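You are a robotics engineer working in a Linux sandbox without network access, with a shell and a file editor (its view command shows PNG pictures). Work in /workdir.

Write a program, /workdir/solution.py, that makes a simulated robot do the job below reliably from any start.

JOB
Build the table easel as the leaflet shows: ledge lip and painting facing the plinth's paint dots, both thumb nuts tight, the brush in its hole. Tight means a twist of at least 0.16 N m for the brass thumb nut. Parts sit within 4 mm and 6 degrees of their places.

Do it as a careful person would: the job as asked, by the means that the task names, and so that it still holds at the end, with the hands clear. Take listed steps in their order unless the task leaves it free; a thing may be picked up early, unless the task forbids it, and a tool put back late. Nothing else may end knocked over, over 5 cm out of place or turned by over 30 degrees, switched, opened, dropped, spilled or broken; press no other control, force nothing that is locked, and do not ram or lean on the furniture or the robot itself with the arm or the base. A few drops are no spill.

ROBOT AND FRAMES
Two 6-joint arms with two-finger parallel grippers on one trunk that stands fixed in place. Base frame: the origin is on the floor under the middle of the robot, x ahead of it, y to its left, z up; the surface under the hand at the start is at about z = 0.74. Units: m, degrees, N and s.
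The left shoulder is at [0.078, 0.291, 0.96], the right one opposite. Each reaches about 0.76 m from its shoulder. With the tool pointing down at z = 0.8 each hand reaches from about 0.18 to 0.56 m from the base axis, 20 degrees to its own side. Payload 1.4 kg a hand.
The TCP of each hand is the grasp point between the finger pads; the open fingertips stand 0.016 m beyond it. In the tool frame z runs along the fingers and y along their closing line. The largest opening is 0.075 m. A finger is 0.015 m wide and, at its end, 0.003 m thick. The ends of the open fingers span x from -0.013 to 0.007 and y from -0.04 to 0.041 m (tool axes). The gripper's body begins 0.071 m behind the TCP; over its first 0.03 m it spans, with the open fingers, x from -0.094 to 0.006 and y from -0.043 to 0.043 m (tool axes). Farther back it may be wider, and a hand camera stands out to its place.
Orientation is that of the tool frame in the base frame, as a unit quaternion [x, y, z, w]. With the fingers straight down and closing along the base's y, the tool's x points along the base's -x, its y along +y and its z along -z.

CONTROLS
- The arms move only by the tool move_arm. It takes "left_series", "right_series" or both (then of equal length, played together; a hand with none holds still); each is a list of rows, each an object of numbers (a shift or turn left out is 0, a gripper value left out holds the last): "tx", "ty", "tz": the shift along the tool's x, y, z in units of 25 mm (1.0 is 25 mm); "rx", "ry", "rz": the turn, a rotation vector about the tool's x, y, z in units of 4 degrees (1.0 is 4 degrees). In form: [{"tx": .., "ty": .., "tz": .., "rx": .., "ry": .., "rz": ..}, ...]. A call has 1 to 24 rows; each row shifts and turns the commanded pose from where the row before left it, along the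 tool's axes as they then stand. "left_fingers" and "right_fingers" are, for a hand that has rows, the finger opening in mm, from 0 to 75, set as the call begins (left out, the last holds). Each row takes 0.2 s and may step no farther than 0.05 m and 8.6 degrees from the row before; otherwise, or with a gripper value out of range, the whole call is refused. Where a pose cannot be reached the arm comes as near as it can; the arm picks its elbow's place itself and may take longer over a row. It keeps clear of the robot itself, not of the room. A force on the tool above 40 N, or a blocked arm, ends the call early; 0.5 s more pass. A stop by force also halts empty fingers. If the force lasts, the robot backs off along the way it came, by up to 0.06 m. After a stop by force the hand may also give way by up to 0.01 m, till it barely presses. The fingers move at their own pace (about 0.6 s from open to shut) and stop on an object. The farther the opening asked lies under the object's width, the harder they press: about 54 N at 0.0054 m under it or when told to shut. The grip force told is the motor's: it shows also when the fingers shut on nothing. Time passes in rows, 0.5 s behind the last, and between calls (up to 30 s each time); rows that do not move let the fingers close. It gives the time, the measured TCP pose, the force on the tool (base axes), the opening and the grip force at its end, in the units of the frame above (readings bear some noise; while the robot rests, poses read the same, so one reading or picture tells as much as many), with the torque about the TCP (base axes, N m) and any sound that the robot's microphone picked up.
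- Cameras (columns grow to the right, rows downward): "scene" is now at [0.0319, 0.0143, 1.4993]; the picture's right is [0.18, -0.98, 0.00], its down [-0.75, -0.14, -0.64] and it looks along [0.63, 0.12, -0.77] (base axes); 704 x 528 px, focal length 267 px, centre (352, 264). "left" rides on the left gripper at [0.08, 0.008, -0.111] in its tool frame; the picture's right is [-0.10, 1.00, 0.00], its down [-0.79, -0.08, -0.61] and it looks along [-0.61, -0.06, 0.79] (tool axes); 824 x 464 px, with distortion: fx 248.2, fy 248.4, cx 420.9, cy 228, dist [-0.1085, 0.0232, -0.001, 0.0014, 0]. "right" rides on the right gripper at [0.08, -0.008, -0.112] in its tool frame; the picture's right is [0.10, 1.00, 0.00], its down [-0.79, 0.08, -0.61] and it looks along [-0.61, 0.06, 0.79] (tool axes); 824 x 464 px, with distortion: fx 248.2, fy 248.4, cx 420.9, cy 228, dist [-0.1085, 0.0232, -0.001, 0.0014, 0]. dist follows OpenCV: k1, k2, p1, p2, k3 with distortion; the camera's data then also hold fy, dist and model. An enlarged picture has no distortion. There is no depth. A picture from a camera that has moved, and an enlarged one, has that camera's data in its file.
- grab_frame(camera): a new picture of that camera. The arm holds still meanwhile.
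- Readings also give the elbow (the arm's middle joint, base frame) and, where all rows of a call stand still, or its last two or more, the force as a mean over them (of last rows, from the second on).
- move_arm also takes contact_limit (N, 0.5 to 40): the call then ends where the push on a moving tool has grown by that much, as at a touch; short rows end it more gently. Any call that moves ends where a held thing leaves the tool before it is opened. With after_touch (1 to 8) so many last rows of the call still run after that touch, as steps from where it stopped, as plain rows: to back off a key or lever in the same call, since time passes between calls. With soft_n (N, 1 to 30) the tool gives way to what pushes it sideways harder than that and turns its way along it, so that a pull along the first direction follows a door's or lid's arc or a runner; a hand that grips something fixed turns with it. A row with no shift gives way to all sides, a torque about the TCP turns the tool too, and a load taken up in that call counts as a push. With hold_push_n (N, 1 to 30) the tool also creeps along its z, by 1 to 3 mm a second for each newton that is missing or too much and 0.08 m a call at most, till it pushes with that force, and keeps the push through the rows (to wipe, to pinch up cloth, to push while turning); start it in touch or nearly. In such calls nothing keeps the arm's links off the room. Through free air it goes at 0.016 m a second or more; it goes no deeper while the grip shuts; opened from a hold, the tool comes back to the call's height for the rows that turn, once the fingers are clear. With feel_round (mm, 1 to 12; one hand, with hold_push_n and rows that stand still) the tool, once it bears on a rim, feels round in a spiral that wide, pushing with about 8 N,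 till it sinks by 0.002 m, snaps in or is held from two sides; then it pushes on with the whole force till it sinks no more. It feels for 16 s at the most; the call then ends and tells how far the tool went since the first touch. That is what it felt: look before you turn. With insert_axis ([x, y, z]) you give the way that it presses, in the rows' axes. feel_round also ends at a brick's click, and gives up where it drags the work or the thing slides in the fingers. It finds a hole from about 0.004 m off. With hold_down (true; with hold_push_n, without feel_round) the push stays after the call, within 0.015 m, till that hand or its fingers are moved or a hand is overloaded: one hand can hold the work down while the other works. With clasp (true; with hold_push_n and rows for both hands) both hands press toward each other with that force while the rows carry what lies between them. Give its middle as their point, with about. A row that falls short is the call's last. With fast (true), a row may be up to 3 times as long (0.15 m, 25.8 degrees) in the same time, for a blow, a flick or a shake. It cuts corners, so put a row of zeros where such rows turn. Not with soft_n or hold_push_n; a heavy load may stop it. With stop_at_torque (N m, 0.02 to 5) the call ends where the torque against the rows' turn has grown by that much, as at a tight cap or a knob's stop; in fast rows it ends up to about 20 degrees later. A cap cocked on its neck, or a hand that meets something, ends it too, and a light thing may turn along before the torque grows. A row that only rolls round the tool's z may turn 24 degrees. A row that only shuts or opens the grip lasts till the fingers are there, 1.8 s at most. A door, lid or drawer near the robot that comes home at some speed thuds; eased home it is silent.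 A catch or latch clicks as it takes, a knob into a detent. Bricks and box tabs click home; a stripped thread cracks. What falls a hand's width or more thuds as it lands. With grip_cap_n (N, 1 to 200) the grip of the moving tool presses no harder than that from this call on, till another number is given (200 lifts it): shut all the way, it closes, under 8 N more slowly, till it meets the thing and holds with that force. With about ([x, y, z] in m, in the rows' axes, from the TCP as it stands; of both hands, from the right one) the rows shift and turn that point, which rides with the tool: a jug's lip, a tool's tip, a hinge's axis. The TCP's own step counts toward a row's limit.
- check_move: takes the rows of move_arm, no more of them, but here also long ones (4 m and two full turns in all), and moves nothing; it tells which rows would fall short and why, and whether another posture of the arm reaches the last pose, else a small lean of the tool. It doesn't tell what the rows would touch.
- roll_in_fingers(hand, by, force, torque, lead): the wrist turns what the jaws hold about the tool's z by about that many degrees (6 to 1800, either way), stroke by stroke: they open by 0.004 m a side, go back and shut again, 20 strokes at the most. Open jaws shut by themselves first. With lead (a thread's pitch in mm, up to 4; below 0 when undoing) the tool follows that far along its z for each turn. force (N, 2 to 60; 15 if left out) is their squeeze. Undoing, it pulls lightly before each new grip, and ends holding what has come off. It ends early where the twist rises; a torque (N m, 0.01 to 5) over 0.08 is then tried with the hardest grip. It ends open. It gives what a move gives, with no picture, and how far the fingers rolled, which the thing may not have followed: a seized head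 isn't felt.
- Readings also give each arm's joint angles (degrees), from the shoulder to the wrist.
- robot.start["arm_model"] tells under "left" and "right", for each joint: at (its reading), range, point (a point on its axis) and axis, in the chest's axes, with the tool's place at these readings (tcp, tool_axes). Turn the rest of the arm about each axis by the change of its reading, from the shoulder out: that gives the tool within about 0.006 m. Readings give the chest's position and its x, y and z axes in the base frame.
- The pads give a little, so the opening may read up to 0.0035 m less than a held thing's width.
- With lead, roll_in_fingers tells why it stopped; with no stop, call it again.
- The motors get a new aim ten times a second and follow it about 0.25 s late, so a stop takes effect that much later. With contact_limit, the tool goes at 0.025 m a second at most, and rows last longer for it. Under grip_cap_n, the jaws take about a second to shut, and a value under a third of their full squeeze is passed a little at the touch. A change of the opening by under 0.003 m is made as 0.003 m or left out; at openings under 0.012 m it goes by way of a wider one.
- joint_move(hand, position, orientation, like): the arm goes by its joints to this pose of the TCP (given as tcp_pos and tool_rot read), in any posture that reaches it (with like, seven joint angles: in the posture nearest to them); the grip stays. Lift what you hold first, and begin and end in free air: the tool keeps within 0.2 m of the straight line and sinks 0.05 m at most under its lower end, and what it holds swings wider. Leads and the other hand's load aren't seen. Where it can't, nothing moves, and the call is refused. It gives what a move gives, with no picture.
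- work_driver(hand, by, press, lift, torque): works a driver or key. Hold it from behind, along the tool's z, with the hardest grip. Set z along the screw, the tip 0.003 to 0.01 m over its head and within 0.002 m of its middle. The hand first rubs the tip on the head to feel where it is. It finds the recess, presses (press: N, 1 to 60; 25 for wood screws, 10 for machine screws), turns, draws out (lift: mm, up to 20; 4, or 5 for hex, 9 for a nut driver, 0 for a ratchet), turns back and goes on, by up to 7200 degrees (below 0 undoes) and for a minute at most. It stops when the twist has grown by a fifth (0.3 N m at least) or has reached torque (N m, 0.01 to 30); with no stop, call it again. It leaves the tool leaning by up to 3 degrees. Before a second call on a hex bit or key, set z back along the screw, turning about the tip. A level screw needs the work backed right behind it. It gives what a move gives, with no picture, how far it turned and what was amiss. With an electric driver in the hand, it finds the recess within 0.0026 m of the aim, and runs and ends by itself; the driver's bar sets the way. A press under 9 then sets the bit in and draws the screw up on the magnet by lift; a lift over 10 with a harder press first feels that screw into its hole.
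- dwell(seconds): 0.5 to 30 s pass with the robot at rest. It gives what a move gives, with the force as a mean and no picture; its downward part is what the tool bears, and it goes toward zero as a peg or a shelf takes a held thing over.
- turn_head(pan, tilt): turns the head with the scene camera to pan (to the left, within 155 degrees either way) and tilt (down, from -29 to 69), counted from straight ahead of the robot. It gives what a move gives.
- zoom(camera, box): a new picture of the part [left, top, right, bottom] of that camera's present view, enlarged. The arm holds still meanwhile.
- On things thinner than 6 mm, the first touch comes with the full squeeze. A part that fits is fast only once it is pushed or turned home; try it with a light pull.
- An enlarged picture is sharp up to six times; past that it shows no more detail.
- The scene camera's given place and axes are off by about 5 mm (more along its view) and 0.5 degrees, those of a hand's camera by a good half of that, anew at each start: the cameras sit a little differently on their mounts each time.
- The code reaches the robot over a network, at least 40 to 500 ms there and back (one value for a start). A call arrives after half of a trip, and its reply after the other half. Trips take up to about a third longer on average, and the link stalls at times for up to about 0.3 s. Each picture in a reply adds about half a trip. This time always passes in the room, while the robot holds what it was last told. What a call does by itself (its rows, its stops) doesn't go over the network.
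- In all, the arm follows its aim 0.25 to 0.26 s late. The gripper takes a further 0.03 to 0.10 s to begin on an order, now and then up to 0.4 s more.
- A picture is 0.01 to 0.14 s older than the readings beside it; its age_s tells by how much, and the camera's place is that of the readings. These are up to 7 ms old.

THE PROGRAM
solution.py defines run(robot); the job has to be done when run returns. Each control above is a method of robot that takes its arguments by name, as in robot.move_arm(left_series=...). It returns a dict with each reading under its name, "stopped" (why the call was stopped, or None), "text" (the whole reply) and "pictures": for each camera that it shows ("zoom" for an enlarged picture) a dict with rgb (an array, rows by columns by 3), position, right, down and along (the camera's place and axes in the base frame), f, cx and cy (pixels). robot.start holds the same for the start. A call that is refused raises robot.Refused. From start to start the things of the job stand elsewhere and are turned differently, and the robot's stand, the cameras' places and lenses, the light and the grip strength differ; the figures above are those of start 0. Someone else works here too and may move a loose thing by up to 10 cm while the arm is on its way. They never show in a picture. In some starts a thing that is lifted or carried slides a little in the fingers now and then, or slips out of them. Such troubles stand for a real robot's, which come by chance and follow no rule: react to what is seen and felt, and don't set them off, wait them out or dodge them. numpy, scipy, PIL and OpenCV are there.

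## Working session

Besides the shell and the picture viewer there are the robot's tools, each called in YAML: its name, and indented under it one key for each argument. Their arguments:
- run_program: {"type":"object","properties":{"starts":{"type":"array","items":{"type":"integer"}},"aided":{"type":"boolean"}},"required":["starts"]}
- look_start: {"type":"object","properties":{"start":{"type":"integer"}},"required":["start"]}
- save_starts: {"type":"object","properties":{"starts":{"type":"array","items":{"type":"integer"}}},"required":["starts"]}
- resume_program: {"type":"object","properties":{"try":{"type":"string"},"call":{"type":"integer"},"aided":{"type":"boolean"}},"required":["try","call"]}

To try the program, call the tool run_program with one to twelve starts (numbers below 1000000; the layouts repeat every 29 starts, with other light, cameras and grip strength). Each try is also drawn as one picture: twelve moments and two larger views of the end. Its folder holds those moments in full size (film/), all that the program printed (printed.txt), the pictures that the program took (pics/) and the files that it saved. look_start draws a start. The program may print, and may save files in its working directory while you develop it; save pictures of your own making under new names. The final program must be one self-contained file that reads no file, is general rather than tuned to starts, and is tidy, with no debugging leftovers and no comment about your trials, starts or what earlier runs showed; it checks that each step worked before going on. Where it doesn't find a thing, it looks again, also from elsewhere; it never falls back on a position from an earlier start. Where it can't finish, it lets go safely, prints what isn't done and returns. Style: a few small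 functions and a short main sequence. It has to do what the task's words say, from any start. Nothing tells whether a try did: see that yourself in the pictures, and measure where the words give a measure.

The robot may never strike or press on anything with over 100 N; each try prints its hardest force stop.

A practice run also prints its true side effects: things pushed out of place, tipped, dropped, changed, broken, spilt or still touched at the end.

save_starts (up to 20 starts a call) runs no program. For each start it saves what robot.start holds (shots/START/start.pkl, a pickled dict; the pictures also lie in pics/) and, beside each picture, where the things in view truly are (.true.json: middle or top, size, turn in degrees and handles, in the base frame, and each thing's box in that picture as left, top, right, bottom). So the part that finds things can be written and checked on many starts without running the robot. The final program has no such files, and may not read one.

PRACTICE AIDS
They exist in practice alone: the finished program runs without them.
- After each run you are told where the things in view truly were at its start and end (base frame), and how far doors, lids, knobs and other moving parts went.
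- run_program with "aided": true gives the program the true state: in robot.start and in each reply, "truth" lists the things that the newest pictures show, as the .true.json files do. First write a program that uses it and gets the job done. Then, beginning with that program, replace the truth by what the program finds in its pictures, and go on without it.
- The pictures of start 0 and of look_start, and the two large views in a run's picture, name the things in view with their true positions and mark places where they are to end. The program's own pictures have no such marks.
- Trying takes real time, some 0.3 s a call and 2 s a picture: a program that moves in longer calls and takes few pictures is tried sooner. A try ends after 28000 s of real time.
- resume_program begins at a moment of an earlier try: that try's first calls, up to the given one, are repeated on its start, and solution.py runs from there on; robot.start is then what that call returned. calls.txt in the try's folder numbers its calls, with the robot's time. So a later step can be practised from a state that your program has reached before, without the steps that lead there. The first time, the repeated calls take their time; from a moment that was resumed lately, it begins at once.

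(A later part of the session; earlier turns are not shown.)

run_program:
  starts: [20,21,22,23,24,25,26,27,28,104,105,129]

```text
start 20: the program ran to its end; ended at 1512 s after 826 calls; force stops 0; side effects: none; picture: runs/040_start20/film.png
truly, at the start (base frame, m): easel upright middle [0.275, -0.158, 0.764], turned -120.0 degrees; square spacer middle [0.202, 0.084, 0.752], turned -44.0 degrees; easel upright middle [0.335, -0.158, 0.764], turned -120.0 degrees; square spacer middle [0.383, -0.175, 0.76], turned 1.0 degrees; easel ledge middle [0.259, 0.443, 0.766], turned -85.0 degrees; painted canvas middle [0.485, 0.461, 0.798], turned -85.0 degrees; grooved clamp bar middle [0.34, 0.449, 0.764], turned -85.0 degrees; top rail middle [0.41, 0.455, 0.761], turned -85.0 degrees; chubby brush middle [0.475, -0.215, 0.815], turned -90.0 degrees; brass thumb nut middle [0.513, -0.078, 0.755], turned 21.0 degrees; brass thumb nut middle [0.574, -0.157, 0.747], turned 25.0 degrees; easel plinth middle [0.375, 0.145, 0.753], turned -90.0 degrees; upright board middle [0.355, -0.155, 0.755], turned -90.0 degrees; ledge board middle [0.355, 0.45, 0.751], turned -85.0 degrees; easel leaflet middle [0.673, 0.166, 0.873], turned -84.0 degrees
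truly, at the end (base frame, m): easel upright middle [0.4, 0.23, 0.849], turned -2.0 degrees; square spacer middle [0.4, 0.23, 0.778], turned 0.0 degrees; easel upright middle [0.4, 0.06, 0.849], turned -2.0 degrees; easel ledge middle [0.389, 0.145, 0.8], turned -90.0 degrees; painted canvas middle [0.4, 0.144, 0.848], turned -90.0 degrees; grooved clamp bar middle [0.4, 0.145, 0.901], turned 90.0 degrees; top rail middle [0.399, 0.144, 0.931], turned -90.0 degrees; chubby brush middle [0.331, 0.06, 0.813], turned -56.0 degrees; brass thumb nut middle [0.4, 0.06, 0.943], turned -144.0 degrees; brass thumb nut middle [0.4, 0.23, 0.943], turned -178.0 degrees; ledge board middle [0.355, 0.45, 0.751], turned -85.0 degrees; upright board middle [0.355, -0.155, 0.755], turned -90.0 degrees
The easel is built.
1 troubles

start 21: the program ran to its end; ended at 1694 s after 805 calls; force stops 0; side effects: none; picture: runs/040_start21/film.png
truly, at the start (base frame, m): easel upright middle [0.375, -0.308, 0.764], turned -96.0 degrees; square spacer middle [0.299, -0.129, 0.752], turned -146.0 degrees; easel upright middle [0.435, -0.308, 0.764], turned -96.0 degrees; square spacer middle [0.498, -0.26, 0.76], turned 150.0 degrees; easel ledge middle [0.352, 0.277, 0.766], turned -90.0 degrees; painted canvas middle [0.579, 0.277, 0.798], turned -90.0 degrees; grooved clamp bar middle [0.433, 0.277, 0.764], turned -90.0 degrees; top rail middle [0.503, 0.277, 0.761], turned -90.0 degrees; chubby brush middle [0.575, -0.365, 0.815], turned -90.0 degrees; brass thumb nut middle [0.333, -0.062, 0.747], turned -166.0 degrees; brass thumb nut middle [0.622, -0.284, 0.751], turned -80.0 degrees; upright board middle [0.455, -0.305, 0.755], turned -90.0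 degrees; easel plinth middle [0.475, -0.005, 0.753], turned -90.0 degrees; ledge board middle [0.448, 0.277, 0.751], turned -90.0 degrees
truly, at the end (base frame, m): easel upright middle [0.385, 0.077, 0.849], turned -1.0 degrees; easel upright middle [0.386, -0.092, 0.849], turned -1.0 degrees; easel ledge middle [0.375, -0.007, 0.8], turned -90.0 degrees; painted canvas middle [0.386, -0.008, 0.848], turned -90.0 degrees; grooved clamp bar middle [0.386, -0.007, 0.901], turned -90.0 degrees; top rail middle [0.386, -0.008, 0.931], turned 91.0 degrees; chubby brush middle [0.315, -0.093, 0.813], turned 17.0 degrees; brass thumb nut middle [0.385, 0.077, 0.943], turned -116.0 degrees; brass thumb nut middle [0.386, -0.092, 0.943], turned 138.0 degrees; upright board middle [0.455, -0.305, 0.755], turned -90.0 degrees
The easel is built.
1 troubles

start 22: the program ran to its end; ended at 1590 s after 736 calls; force stops 0; side effects: none; picture: runs/040_start22/film.png
truly, at the start (base frame, m): easel upright middle [0.275, -0.208, 0.764], turned -64.0 degrees; square spacer middle [0.455, -0.22, 0.76], turned -20.0 degrees; easel upright middle [0.335, -0.208, 0.764], turned -64.0 degrees; square spacer middle [0.376, -0.196, 0.76], turned -26.0 degrees; easel ledge middle [0.252, 0.385, 0.766], turned -94.0 degrees; painted canvas middle [0.478, 0.369, 0.798], turned -94.0 degrees; grooved clamp bar middle [0.323, 0.435, 0.764], turned 87.0 degrees; top rail middle [0.403, 0.374, 0.761], turned -94.0 degrees; chubby brush middle [0.475, -0.265, 0.815], turned -90.0 degrees; brass thumb nut middle [0.224, -0.138, 0.755], turned 162.0 degrees; brass thumb nut middle [0.562, -0.221, 0.747], turned -45.0 degrees; easel plinth middle [0.375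, 0.095, 0.753], turned -90.0 degrees; upright board middle [0.355, -0.205, 0.755], turned -90.0 degrees; ledge board middle [0.348, 0.378, 0.751], turned -94.0 degrees; easel leaflet middle [0.677, 0.095, 0.873], turned -103.0 degrees
truly, at the end (base frame, m): easel upright middle [0.4, 0.18, 0.849], turned -1.0 degrees; easel upright middle [0.4, 0.01, 0.849], turned -2.0 degrees; easel ledge middle [0.389, 0.095, 0.8], turned -90.0 degrees; painted canvas middle [0.4, 0.094, 0.848], turned -90.0 degrees; grooved clamp bar middle [0.4, 0.096, 0.901], turned -90.0 degrees; top rail middle [0.4, 0.095, 0.931], turned 90.0 degrees; chubby brush middle [0.329, 0.01, 0.813], turned 13.0 degrees; brass thumb nut middle [0.4, 0.18, 0.943], turned -149.0 degrees; brass thumb nut middle [0.4, 0.01, 0.943], turned 168.0 degrees; ledge board middle [0.348, 0.378, 0.751], turned -94.0 degrees; upright board middle [0.355, -0.205, 0.755], turned -90.0 degrees
The easel is built.
0 troubles

start 23: the program ran to its end; ended at 1336 s after 707 calls; force stops 0; side effects: none; picture: runs/040_start23/film.png
truly, at the start (base frame, m): easel upright middle [0.375, -0.208, 0.764], turned -91.0 degrees; square spacer middle [0.514, -0.277, 0.76], turned -124.0 degrees; easel upright middle [0.435, -0.208, 0.764], turned -91.0 degrees; square spacer middle [0.482, -0.163, 0.76], turned -126.0 degrees; easel ledge middle [0.35, 0.401, 0.766], turned -96.0 degrees; painted canvas middle [0.576, 0.377, 0.798], turned -96.0 degrees; grooved clamp bar middle [0.431, 0.393, 0.764], turned -96.0 degrees; top rail middle [0.501, 0.385, 0.761], turned -96.0 degrees; chubby brush middle [0.575, -0.265, 0.815], turned -90.0 degrees; brass thumb nut middle [0.763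, -0.311, 0.747], turned 177.0 degrees; brass thumb nut middle [0.663, -0.221, 0.747], turned -64.0 degrees; easel plinth middle [0.475, 0.095, 0.753], turned -90.0 degrees; ledge board middle [0.446, 0.391, 0.751], turned -96.0 degrees; upright board middle [0.455, -0.205, 0.755], turned -90.0 degrees
truly, at the end (base frame, m): easel upright middle [0.377, 0.012, 0.849], turned -2.0 degrees; easel upright middle [0.379, 0.182, 0.849], turned -3.0 degrees; easel ledge middle [0.367, 0.097, 0.8], turned -91.0 degrees; painted canvas middle [0.379, 0.096, 0.848], turned -91.0 degrees; grooved clamp bar middle [0.378, 0.097, 0.901], turned 89.0 degrees; top rail middle [0.378, 0.098, 0.931], turned 90.0 degrees; chubby brush middle [0.307, 0.012, 0.813], turned 67.0 degrees; brass thumb nut middle [0.379, 0.182, 0.943], turned 28.0 degrees; brass thumb nut middle [0.377, 0.012, 0.943], turned -112.0 degrees; ledge board middle [0.446, 0.391, 0.751], turned -96.0 degrees; upright board middle [0.455, -0.205, 0.755], turned -90.0 degrees
The easel is built.
1 troubles

start 24: the program ran to its end; ended at 1497 s after 749 calls; force stops 0; side effects: none; picture: runs/040_start24/film.png
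truly, at the start (base frame, m): easel upright middle [0.275, -0.208, 0.764], turned -85.0 degrees; square spacer middle [0.249, -0.058, 0.756], turned -139.0 degrees; easel upright middle [0.335, -0.208, 0.764], turned -85.0 degrees; square spacer middle [0.39, -0.212, 0.76], turned 77.0 degrees; easel ledge middle [0.259, 0.395, 0.766], turned -90.0 degrees; painted canvas middle [0.486, 0.395, 0.798], turned -90.0 degrees; grooved clamp bar middle [0.34, 0.395, 0.764], turned -90.0 degrees; top rail middle [0.41, 0.395, 0.761], turned -90.0 degrees; chubby brush middle [0.475, -0.265, 0.815], turned -90.0 degrees; brass thumb nut middle [0.576, -0.359, 0.747], turned 125.0 degrees; brass thumb nut middle [0.566, -0.181, 0.747], turned 131.0 degrees; easel plinth middle [0.375, 0.095, 0.753], turned -90.0 degrees; upright board middle [0.355, -0.205, 0.755], turned -90.0 degrees; ledge board middle [0.355, 0.395, 0.751], turned -90.0 degrees; easel leaflet middle [0.709, 0.143, 0.873], turned -103.0 degrees
truly, at the end (base frame, m): easel upright middle [0.4, 0.01, 0.849], turned -1.0 degrees; square spacer middle [0.4, 0.18, 0.778], turned 0.0 degrees; easel upright middle [0.4, 0.18, 0.849], turned -2.0 degrees; square spacer middle [0.4, 0.01, 0.778], turned 180.0 degrees; easel ledge middle [0.389, 0.095, 0.8], turned -90.0 degrees; painted canvas middle [0.401, 0.095, 0.848], turned -90.0 degrees; grooved clamp bar middle [0.4, 0.095, 0.901], turned 90.0 degrees; top rail middle [0.399, 0.095, 0.931], turned 90.0 degrees; chubby brush middle [0.329, 0.01, 0.813], turned 47.0 degrees; brass thumb nut middle [0.4, 0.18, 0.943], turned 7.0 degrees; brass thumb nut middle [0.4, 0.01, 0.943], turned 142.0 degrees; ledge board middle [0.355, 0.395, 0.751],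 turned -90.0 degrees; upright board middle [0.355, -0.205, 0.755], turned -90.0 degrees
The easel is built.
0 troubles

start 25: the program ran to its end; ended at 1489 s after 746 calls; force stops 0; side effects: none; picture: runs/040_start25/film.png
truly, at the start (base frame, m): easel upright middle [0.375, -0.208, 0.764], turned -89.0 degrees; square spacer middle [0.307, -0.034, 0.752], turned -152.0 degrees; easel upright middle [0.435, -0.208, 0.764], turned -89.0 degrees; square spacer middle [0.505, -0.225, 0.76], turned -90.0 degrees; easel ledge middle [0.352, 0.471, 0.766], turned -97.0 degrees; painted canvas middle [0.575, 0.414, 0.798], turned -89.0 degrees; grooved clamp bar middle [0.429, 0.412, 0.764], turned -89.0 degrees; top rail middle [0.499, 0.413, 0.761], turned -89.0 degrees; chubby brush middle [0.575, -0.265, 0.815], turned -90.0 degrees; brass thumb nut middle [0.307, 0.044, 0.747], turned -170.0 degrees; brass thumb nut middle [0.642, -0.172, 0.747], turned 89.0 degrees; upright board middle [0.455, -0.205, 0.755], turned -90.0 degrees; easel plinth middle [0.475, 0.095, 0.753], turned -90.0 degrees; ledge board middle [0.444, 0.413, 0.751], turned -89.0 degrees
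truly, at the end (base frame, m): easel upright middle [0.372, 0.181, 0.849], turned -1.0 degrees; easel upright middle [0.371, 0.011, 0.849], turned -2.0 degrees; easel ledge middle [0.36, 0.096, 0.8], turned -90.0 degrees; painted canvas middle [0.372, 0.097, 0.848], turned -91.0 degrees; grooved clamp bar middle [0.372, 0.096, 0.901], turned 90.0 degrees; top rail middle [0.371, 0.096, 0.931], turned -90.0 degrees; chubby brush middle [0.301, 0.011, 0.813], turned 65.0 degrees; brass thumb nut middle [0.372, 0.181, 0.943], turned -6.0 degrees; brass thumb nut middle [0.371, 0.011, 0.943], turned -100.0 degrees; ledge board middle [0.444, 0.413, 0.751], turned -90.0 degrees; upright board middle [0.455, -0.205, 0.755], turned -90.0 degrees
The easel is built.
1 troubles

start 26: the program ran to its end; ended at 2112 s after 1163 calls; force stops 0; side effects: none; picture: runs/040_start26/film.png
truly, at the start (base frame, m): easel upright middle [0.425, -0.258, 0.764], turned -88.0 degrees; square spacer middle [0.406, -0.039, 0.752], turned 179.0 degrees; easel upright middle [0.485, -0.258, 0.764], turned -88.0 degrees; square spacer middle [0.537, -0.297, 0.76], turned 150.0 degrees; easel ledge middle [0.409, 0.345, 0.766], turned -90.0 degrees; painted canvas middle [0.636, 0.345, 0.798], turned -90.0 degrees; grooved clamp bar middle [0.49, 0.345, 0.764], turned -90.0 degrees; top rail middle [0.56, 0.345, 0.761], turned -90.0 degrees; chubby brush middle [0.625, -0.315, 0.815], turned -90.0 degrees; brass thumb nut middle [0.586, -0.398, 0.754], turned -176.0 degrees; brass thumb nut middle [0.72, -0.304, 0.747], turned -136.0 degrees; easel plinth middle [0.525, 0.045, 0.753], turned -90.0 degrees; ledge board middle [0.505, 0.345, 0.751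], turned -90.0 degrees; upright board middle [0.505, -0.255, 0.755], turned -90.0 degrees
truly, at the end (base frame, m): easel upright middle [0.278, 0.146, 0.849], turned 30.0 degrees; square spacer middle [0.278, 0.146, 0.778], turned -150.0 degrees; easel upright middle [0.362, -0.002, 0.849], turned 118.0 degrees; square spacer middle [0.362, -0.001, 0.778], turned -151.0 degrees; easel ledge middle [0.311, 0.067, 0.8], turned -60.0 degrees; painted canvas middle [0.32, 0.073, 0.848], turned -60.0 degrees; grooved clamp bar middle [0.321, 0.072, 0.901], turned 120.0 degrees; top rail middle [0.32, 0.071, 0.931], turned 120.0 degrees; chubby brush middle [0.437, 0.079, 0.746], turned -160.0 degrees; brass thumb nut middle [0.586, -0.398, 0.754], turned -176.0 degrees; brass thumb nut middle [0.362, -0.002, 0.943], turned 125.0 degrees; upright board middle [0.505, -0.255, 0.755], turned -90.0 degrees
Stopped: the nut was not gripped. Not done: second nut, brush, moving the hands away
14 troubles

start 27: the program ran to its end; ended at 1563 s after 758 calls; force stops 0; side effects: none; picture: runs/040_start27/film.png
truly, at the start (base frame, m): easel upright middle [0.285, -0.27, 0.764], turned -90.0 degrees; square spacer middle [0.208, 0.08, 0.752], turned 71.0 degrees; easel upright middle [0.345, -0.268, 0.764], turned -90.0 degrees; square spacer middle [0.398, -0.281, 0.76], turned -175.0 degrees; easel ledge middle [0.258, 0.389, 0.766], turned -82.0 degrees; painted canvas middle [0.485, 0.365, 0.798], turned -86.0 degrees; grooved clamp bar middle [0.34, 0.355, 0.764], turned -86.0 degrees; top rail middle [0.41, 0.36, 0.761], turned -86.0 degrees; chubby brush middle [0.486, -0.321, 0.815], turned -89.0 degrees; brass thumb nut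 middle [0.233, -0.145, 0.755], turned 164.0 degrees; brass thumb nut middle [0.507, -0.283, 0.755], turned -94.0 degrees; ledge board middle [0.355, 0.356, 0.751], turned -86.0 degrees; upright board middle [0.365, -0.264, 0.755], turned -89.0 degrees; easel plinth middle [0.375, 0.045, 0.753], turned -90.0 degrees
truly, at the end (base frame, m): easel upright middle [0.4, 0.13, 0.849], turned -1.0 degrees; square spacer middle [0.4, 0.13, 0.778], turned 180.0 degrees; easel upright middle [0.4, -0.04, 0.849], turned -2.0 degrees; easel ledge middle [0.389, 0.045, 0.8], turned -90.0 degrees; painted canvas middle [0.4, 0.045, 0.848], turned -90.0 degrees; grooved clamp bar middle [0.4, 0.045, 0.901], turned 90.0 degrees; top rail middle [0.401, 0.044, 0.931], turned -90.0 degrees; chubby brush middle [0.33, -0.041, 0.813], turned 10.0 degrees; brass thumb nut middle [0.4, 0.13, 0.943], turned 49.0 degrees; brass thumb nut middle [0.4, -0.04, 0.943], turned -177.0 degrees; upright board middle [0.365, -0.264, 0.755], turned -89.0 degrees; ledge board middle [0.355, 0.356, 0.751], turned -86.0 degrees
The easel is built.
0 troubles

start 28: the program ran to its end; ended at 1747 s after 791 calls; force stops 0; side effects: none; picture: runs/040_start28/film.png
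truly, at the start (base frame, m): easel upright middle [0.378, -0.322, 0.764], turned -136.0 degrees; square spacer middle [0.291, -0.234, 0.758], turned 71.0 degrees; easel upright middle [0.438, -0.323, 0.764], turned -136.0 degrees; square spacer middle [0.509, -0.359, 0.76], turned -90.0 degrees; easel ledge middle [0.348, 0.304, 0.766], turned -92.0 degrees; painted canvas middle [0.575, 0.297, 0.798], turned -92.0 degrees; grooved clamp bar middle [0.429, 0.302, 0.764], turned -92.0 degrees; top rail middle [0.499, 0.3, 0.761], turned -92.0 degrees; chubby brush middle [0.577, -0.38, 0.815], turned -90.0 degrees; brass thumb nut middle [0.608, -0.242, 0.755], turned -46.0 degrees; brass thumb nut middle [0.591, -0.331, 0.755], turned 74.0 degrees; upright board middle [0.458, -0.32, 0.755], turned -90.0 degrees; easel plinth middle [0.475, -0.005, 0.753], turned -90.0 degrees; ledge board middle [0.444, 0.301, 0.751], turned -92.0 degrees
truly, at the end (base frame, m): easel upright middle [0.381, 0.079, 0.849], turned -2.0 degrees; easel upright middle [0.38, -0.091, 0.849], turned -2.0 degrees; easel ledge middle [0.369, -0.005, 0.8], turned -90.0 degrees; painted canvas middle [0.38, -0.005, 0.848], turned -91.0 degrees; grooved clamp bar middle [0.38, -0.005, 0.901], turned 90.0 degrees; top rail middle [0.38, -0.006, 0.931], turned 90.0 degrees; chubby brush middle [0.31, -0.091, 0.813], turned -47.0 degrees; brass thumb nut middle [0.381, 0.079, 0.943], turned -163.0 degrees; brass thumb nut middle [0.38, -0.091, 0.943], turned 94.0 degrees; upright board middle [0.458, -0.32, 0.755], turned -90.0 degrees
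The easel is built.
4 troubles

start 104: the program ran to its end; ended at 1329 s after 728 calls; force stops 0; side effects: none; picture: runs/040_start104/film.png
truly, at the start (base frame, m): easel upright middle [0.275, -0.308, 0.764], turned -52.0 degrees; square spacer middle [0.494, -0.124, 0.752], turned 53.0 degrees; easel upright middle [0.335, -0.308, 0.764], turned -52.0 degrees; square spacer middle [0.39, -0.277, 0.76], turned 98.0 degrees; easel ledge middle [0.253, 0.33, 0.766], turned -101.0 degrees; painted canvas middle [0.476, 0.287, 0.798], turned -101.0 degrees; grooved clamp bar middle [0.333, 0.315, 0.764], turned -101.0 degrees; top rail middle [0.401, 0.302, 0.761], turned -101.0 degrees; chubby brush middle [0.475, -0.365, 0.815], turned -90.0 degrees; brass thumb nut middle [0.231, -0.299, 0.755], turned -178.0 degrees; brass thumb nut middle [0.574, -0.314, 0.747], turned -37.0 degrees; ledge board middle [0.347, 0.312, 0.751], turned -101.0 degrees; upright board middle [0.355, -0.305, 0.755], turned -90.0 degrees; easel plinth middle [0.375, -0.005, 0.753], turned -90.0 degrees
truly, at the end (base frame, m): easel upright middle [0.398, -0.09, 0.849], turned -2.0 degrees; square spacer middle [0.4, 0.08, 0.778], turned -2.0 degrees; easel upright middle [0.4, 0.08, 0.849], turned -3.0 degrees; easel ledge middle [0.388, -0.005, 0.8], turned -91.0 degrees; painted canvas middle [0.4, -0.005, 0.848], turned -91.0 degrees; grooved clamp bar middle [0.399, -0.006, 0.901], turned 89.0 degrees; top rail middle [0.399, -0.006, 0.931], turned 90.0 degrees; chubby brush middle [0.328, -0.09, 0.813], turned -56.0 degrees; brass thumb nut middle [0.4, 0.08, 0.943], turned 151.0 degrees; brass thumb nut middle [0.398, -0.09, 0.943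], turned 63.0 degrees; upright board middle [0.355, -0.305, 0.755], turned -90.0 degrees; ledge board middle [0.347, 0.312, 0.751], turned -101.0 degrees
The easel is built.
1 troubles

start 105: the program ran to its end; ended at 1804 s after 844 calls; force stops 0; side effects: none; picture: runs/040_start105/film.png
truly, at the start (base frame, m): easel upright middle [0.275, -0.208, 0.764], turned -93.0 degrees; square spacer middle [0.348, -0.062, 0.756], turned -112.0 degrees; easel upright middle [0.335, -0.214, 0.764], turned -93.0 degrees; square spacer middle [0.387, -0.213, 0.76], turned 9.0 degrees; easel ledge middle [0.258, 0.384, 0.766], turned 98.0 degrees; painted canvas middle [0.486, 0.395, 0.798], turned -90.0 degrees; grooved clamp bar middle [0.34, 0.395, 0.764], turned -90.0 degrees; top rail middle [0.41, 0.395, 0.761], turned -90.0 degrees; chubby brush middle [0.469, -0.284, 0.815], turned -95.0 degrees; brass thumb nut middle [0.218, -0.022, 0.747], turned 80.0 degrees; brass thumb nut middle [0.573, -0.213, 0.747], turned 56.0 degrees; easel plinth middle [0.375, 0.095, 0.753], turned -90.0 degrees; upright board middle [0.355, -0.213, 0.755], turned -95.0 degrees; ledge board middle [0.355, 0.395, 0.751], turned -90.0 degrees; easel leaflet middle [0.694, 0.101, 0.873], turned -94.0 degrees
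truly, at the end (base frame, m): easel upright middle [0.4, 0.18, 0.849], turned -92.0 degrees; square spacer middle [0.4, 0.18, 0.778], turned 180.0 degrees; easel upright middle [0.4, 0.01, 0.849], turned -2.0 degrees; easel ledge middle [0.389, 0.095, 0.8], turned -90.0 degrees; painted canvas middle [0.4, 0.094, 0.848], turned -90.0 degrees; grooved clamp bar middle [0.4, 0.095, 0.901], turned 90.0 degrees; top rail middle [0.4, 0.095, 0.931], turned 90.0 degrees; chubby brush middle [0.33, 0.01, 0.813], turned 89.0 degrees; brass thumb nut middle [0.4, 0.18, 0.943], turned -25.0 degrees; brass thumb nut middle [0.4, 0.01, 0.943], turned -82.0 degrees; ledge board middle [0.355, 0.395, 0.751], turned -90.0 degrees; upright board middle [0.355, -0.213, 0.755], turned -95.0 degrees
The easel is built.
0 troubles

start 129: the program ran to its end; ended at 1422 s after 750 calls; force stops 0; side effects: none; picture: runs/040_start129/film.png
truly, at the start (base frame, m): easel upright middle [0.425, -0.258, 0.764], turned -128.0 degrees; square spacer middle [0.547, -0.116, 0.758], turned -101.0 degrees; easel upright middle [0.485, -0.258, 0.764], turned -128.0 degrees; square spacer middle [0.537, -0.292, 0.76], turned -161.0 degrees; easel ledge middle [0.398, 0.353, 0.766], turned -94.0 degrees; painted canvas middle [0.625, 0.336, 0.798], turned -94.0 degrees; grooved clamp bar middle [0.482, 0.331, 0.764], turned 76.0 degrees; top rail middle [0.549, 0.342, 0.761], turned -94.0 degrees; chubby brush middle [0.625, -0.315, 0.815], turned -90.0 degrees; brass thumb nut middle [0.662, -0.144, 0.755], turned -52.0 degrees; brass thumb nut middle [0.642, -0.225, 0.755], turned 158.0 degrees; easel plinth middle [0.525, 0.045, 0.753], turned -90.0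 degrees; ledge board middle [0.494, 0.346, 0.751], turned -94.0 degrees; upright board middle [0.505, -0.255, 0.755], turned -90.0 degrees
truly, at the end (base frame, m): easel upright middle [0.373, -0.041, 0.849], turned -2.0 degrees; square spacer middle [0.376, 0.129, 0.778], turned 179.0 degrees; easel upright middle [0.376, 0.129, 0.849], turned -3.0 degrees; easel ledge middle [0.364, 0.045, 0.8], turned -91.0 degrees; painted canvas middle [0.375, 0.045, 0.848], turned -91.0 degrees; grooved clamp bar middle [0.374, 0.044, 0.901], turned -91.0 degrees; top rail middle [0.374, 0.045, 0.931], turned 89.0 degrees; chubby brush middle [0.304, -0.04, 0.813], turned 20.0 degrees; brass thumb nut middle [0.376, 0.129, 0.943], turned 151.0 degrees; brass thumb nut middle [0.373, -0.04, 0.943], turned 42.0 degrees; upright board middle [0.505, -0.255, 0.755], turned -90.0 degrees
The easel is built.
0 troubles
```

```bash
cd /workdir; grep -H "TROUBLE\|REPLY" runs/040_*/log.txt | grep -v "torque grew" | cut -c1-260; echo; grep -n "STEP" runs/040_start26/log.txt
```

```text
runs/040_start104/log.txt:[411 642s] TROUBLE the nut was not where it had been ['attempt', 'fasten', 'fit', 'pick']
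runs/040_start20/log.txt:[274 445s] TROUBLE the spacer does not go in ['run', 'attempt', 'fit', 'insert', 'enter']
runs/040_start21/log.txt:[362 719s]    REPLY move_arm stopped in row 6 (left hand): the held thing left the tool; the commanded pose is now the  {} [('left', [-2.4, 51.8, 0.0, 57.3, 59.1, 61.3, -82.3], [1.0, -0.1, -2.2])]
runs/040_start21/log.txt:[362 719s] TROUBLE the left arm stopped in row 6 (left hand): the held thing left the tool; the commanded pose is now the measured one ['line', 'follow', '_t', 'trace', 'send', 'call']
runs/040_start22/log.txt:[272 538s]    REPLY move_arm None {'heard': 'thud'} [('left', [21.5, 18.8, 0.0, 100.3, 59.4, 88.5, 113.5], [0.2, 0.1, -0.5])]
runs/040_start23/log.txt:[529 962s] TROUBLE the nut was out of reach ['fasten', 'fit', 'pick', 'make_room', 'fetch']
runs/040_start25/log.txt:[334 608s]    REPLY move_arm stopped in row 6 (left hand): the held thing left the tool; the commanded pose is now the  {} [('left', [-9.0, 61.4, 0.0, 41.0, 73.2, 100.4, -105.4], [0.1, -0.4, -0.5])]
runs/040_start25/log.txt:[334 608s] TROUBLE the left arm stopped in row 6 (left hand): the held thing left the tool; the commanded pose is now the measured one ['line', 'follow', '_t', 'trace', 'send', 'call']
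runs/040_start26/log.txt:[91 172s]    REPLY move_arm stopped in row 19 (left hand): the held thing left the tool; the commanded pose is now the {} [('left', [-45.9, 29.1, 0.0, 112.5, 36.9, 91.8, 95.4], [1.4, 1.1, 0.1])]
runs/040_start26/log.txt:[91 172s] TROUBLE the left arm stopped in row 19 (left hand): the held thing left the tool; the commanded pose is now the measured one ['travel', 'follow', '_t', 'trace', 'send', 'call']
runs/040_start26/log.txt:[329 575s] TROUBLE the spacer does not go in ['run', 'attempt', 'fit', 'insert', 'enter']
runs/040_start26/log.txt:[341 615s] TROUBLE the spacer was out of reach ['pick', 'pick', 'make_room', 'fetch']
runs/040_start26/log.txt:[664 1128s] TROUBLE out of reach of the left arm ['fasten', 'fit', 'pick', 'line', 'joints']
runs/040_start26/log.txt:[703 1198s] TROUBLE the nut was not found ['attempt', 'fasten', 'fit', 'pick', 'locate']
runs/040_start26/log.txt:[737 1261s] TROUBLE the nut was not found ['attempt', 'fasten', 'fit', 'next_part', 'locate']
runs/040_start26/log.txt:[929 1670s] TROUBLE the nut was out of reach ['fasten', 'fit', 'pick', 'make_room', 'fetch']
runs/040_start26/log.txt:[971 1764s] TROUBLE the nut was not found ['attempt', 'fasten', 'fit', 'next_part', 'locate']
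runs/040_start26/log.txt:[1004 1822s] TROUBLE the nut was not found ['attempt', 'fasten', 'fit', 'next_part', 'locate']
runs/040_start26/log.txt:[1053 1901s] TROUBLE the nut was not found ['attempt', 'fasten', 'fit', 'pick', 'locate']
runs/040_start26/log.txt:[1093 1967s] TROUBLE the nut was not found ['attempt', 'fasten', 'fit', 'next_part', 'locate']
runs/040_start26/log.txt:[1138 2067s] TROUBLE the nut was not found ['attempt', 'fasten', 'fit', 'next_part', 'locate']
runs/040_start26/log.txt:[1161 2105s] TROUBLE the nut was not gripped ['attempt', 'fasten', 'fit', 'pick']
runs/040_start26/log.txt:[1161 2105s] TROUBLE the nut was not gripped ['<module>', 'run', 'main', 'run', 'attempt']
runs/040_start28/log.txt:[159 348s]    REPLY move_arm None {'right hand out of reach, approached as far as the arm can': 'row 10 (row 10: joint 4 at its end (1 is at the shoulder); short by 0.005 m and 0.0 degrees)'} [('right', [41.4, -39.7, 0.0, 78.0, -0.5, 1
runs/040_start28/log.txt:[159 348s] TROUBLE the right arm is out of reach, approached as far as the arm can ['travel', 'follow', '_t', 'trace', 'send', 'call']
runs/040_start28/log.txt:[310 666s]    REPLY move_arm stopped in row 6 (left hand): the held thing left the tool; the commanded pose is now the  {} [('left', [-6.2, 56.5, 0.0, 48.9, 68.5, 57.7, -85.8], [2.6, 1.2, -0.9])]
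runs/040_start28/log.txt:[310 666s] TROUBLE the left arm stopped in row 6 (left hand): the held thing left the tool; the commanded pose is now the measured one ['line', 'follow', '_t', 'trace', 'send', 'call']
runs/040_start28/log.txt:[352 746s]    REPLY move_arm stopped in row 6 (left hand): the held thing left the tool; the commanded pose is now the  {} [('left', [1.9, 29.2, 0.0, 107.3, 41.1, 107.3, 89.1], [-0.6, -0.6, -1.6])]
runs/040_start28/log.txt:[352 746s] TROUBLE the left arm stopped in row 6 (left hand): the held thing left the tool; the commanded pose is now the measured one ['line', 'follow', '_t', 'trace', 'send', 'call']
runs/040_start28/log.txt:[612 1316s] TROUBLE the nut was not where it had been ['attempt', 'fasten', 'fit', 'pick']

1:[0 0s] STEP 0 survey [] cpu 1
31:[20 7s] STEP 1 g [] cpu 29
43:[49 91s] STEP 2 g [] cpu 32
55:[78 143s] STEP 3 g [] cpu 35
70:[104 198s] STEP 4 fit ['upright'] cpu 40
106:[136 247s] STEP 5 fit ['upright', 2] cpu 45
147:[173 306s] STEP 6 fit ['spacer'] cpu 49
428:[393 706s] STEP 7 fit ['spacer', 2] cpu 97
488:[456 816s] STEP 8 fit ['ledge'] cpu 109
544:[498 880s] STEP 9 fit ['canvas'] cpu 114
606:[565 985s] STEP 10 fit ['clamp bar'] cpu 127
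674:[610 1045s] STEP 11 fit ['rail'] cpu 135
727:[651 1105s] STEP 12 fasten [1] cpu 140
945:[929 1670s] STEP 13 fasten [2] cpu 212
1171:[1161 2105s] STEP 14 recover [] cpu 323
1172:[1162 2108s] STEP 15 clear_away [] cpu 323
```

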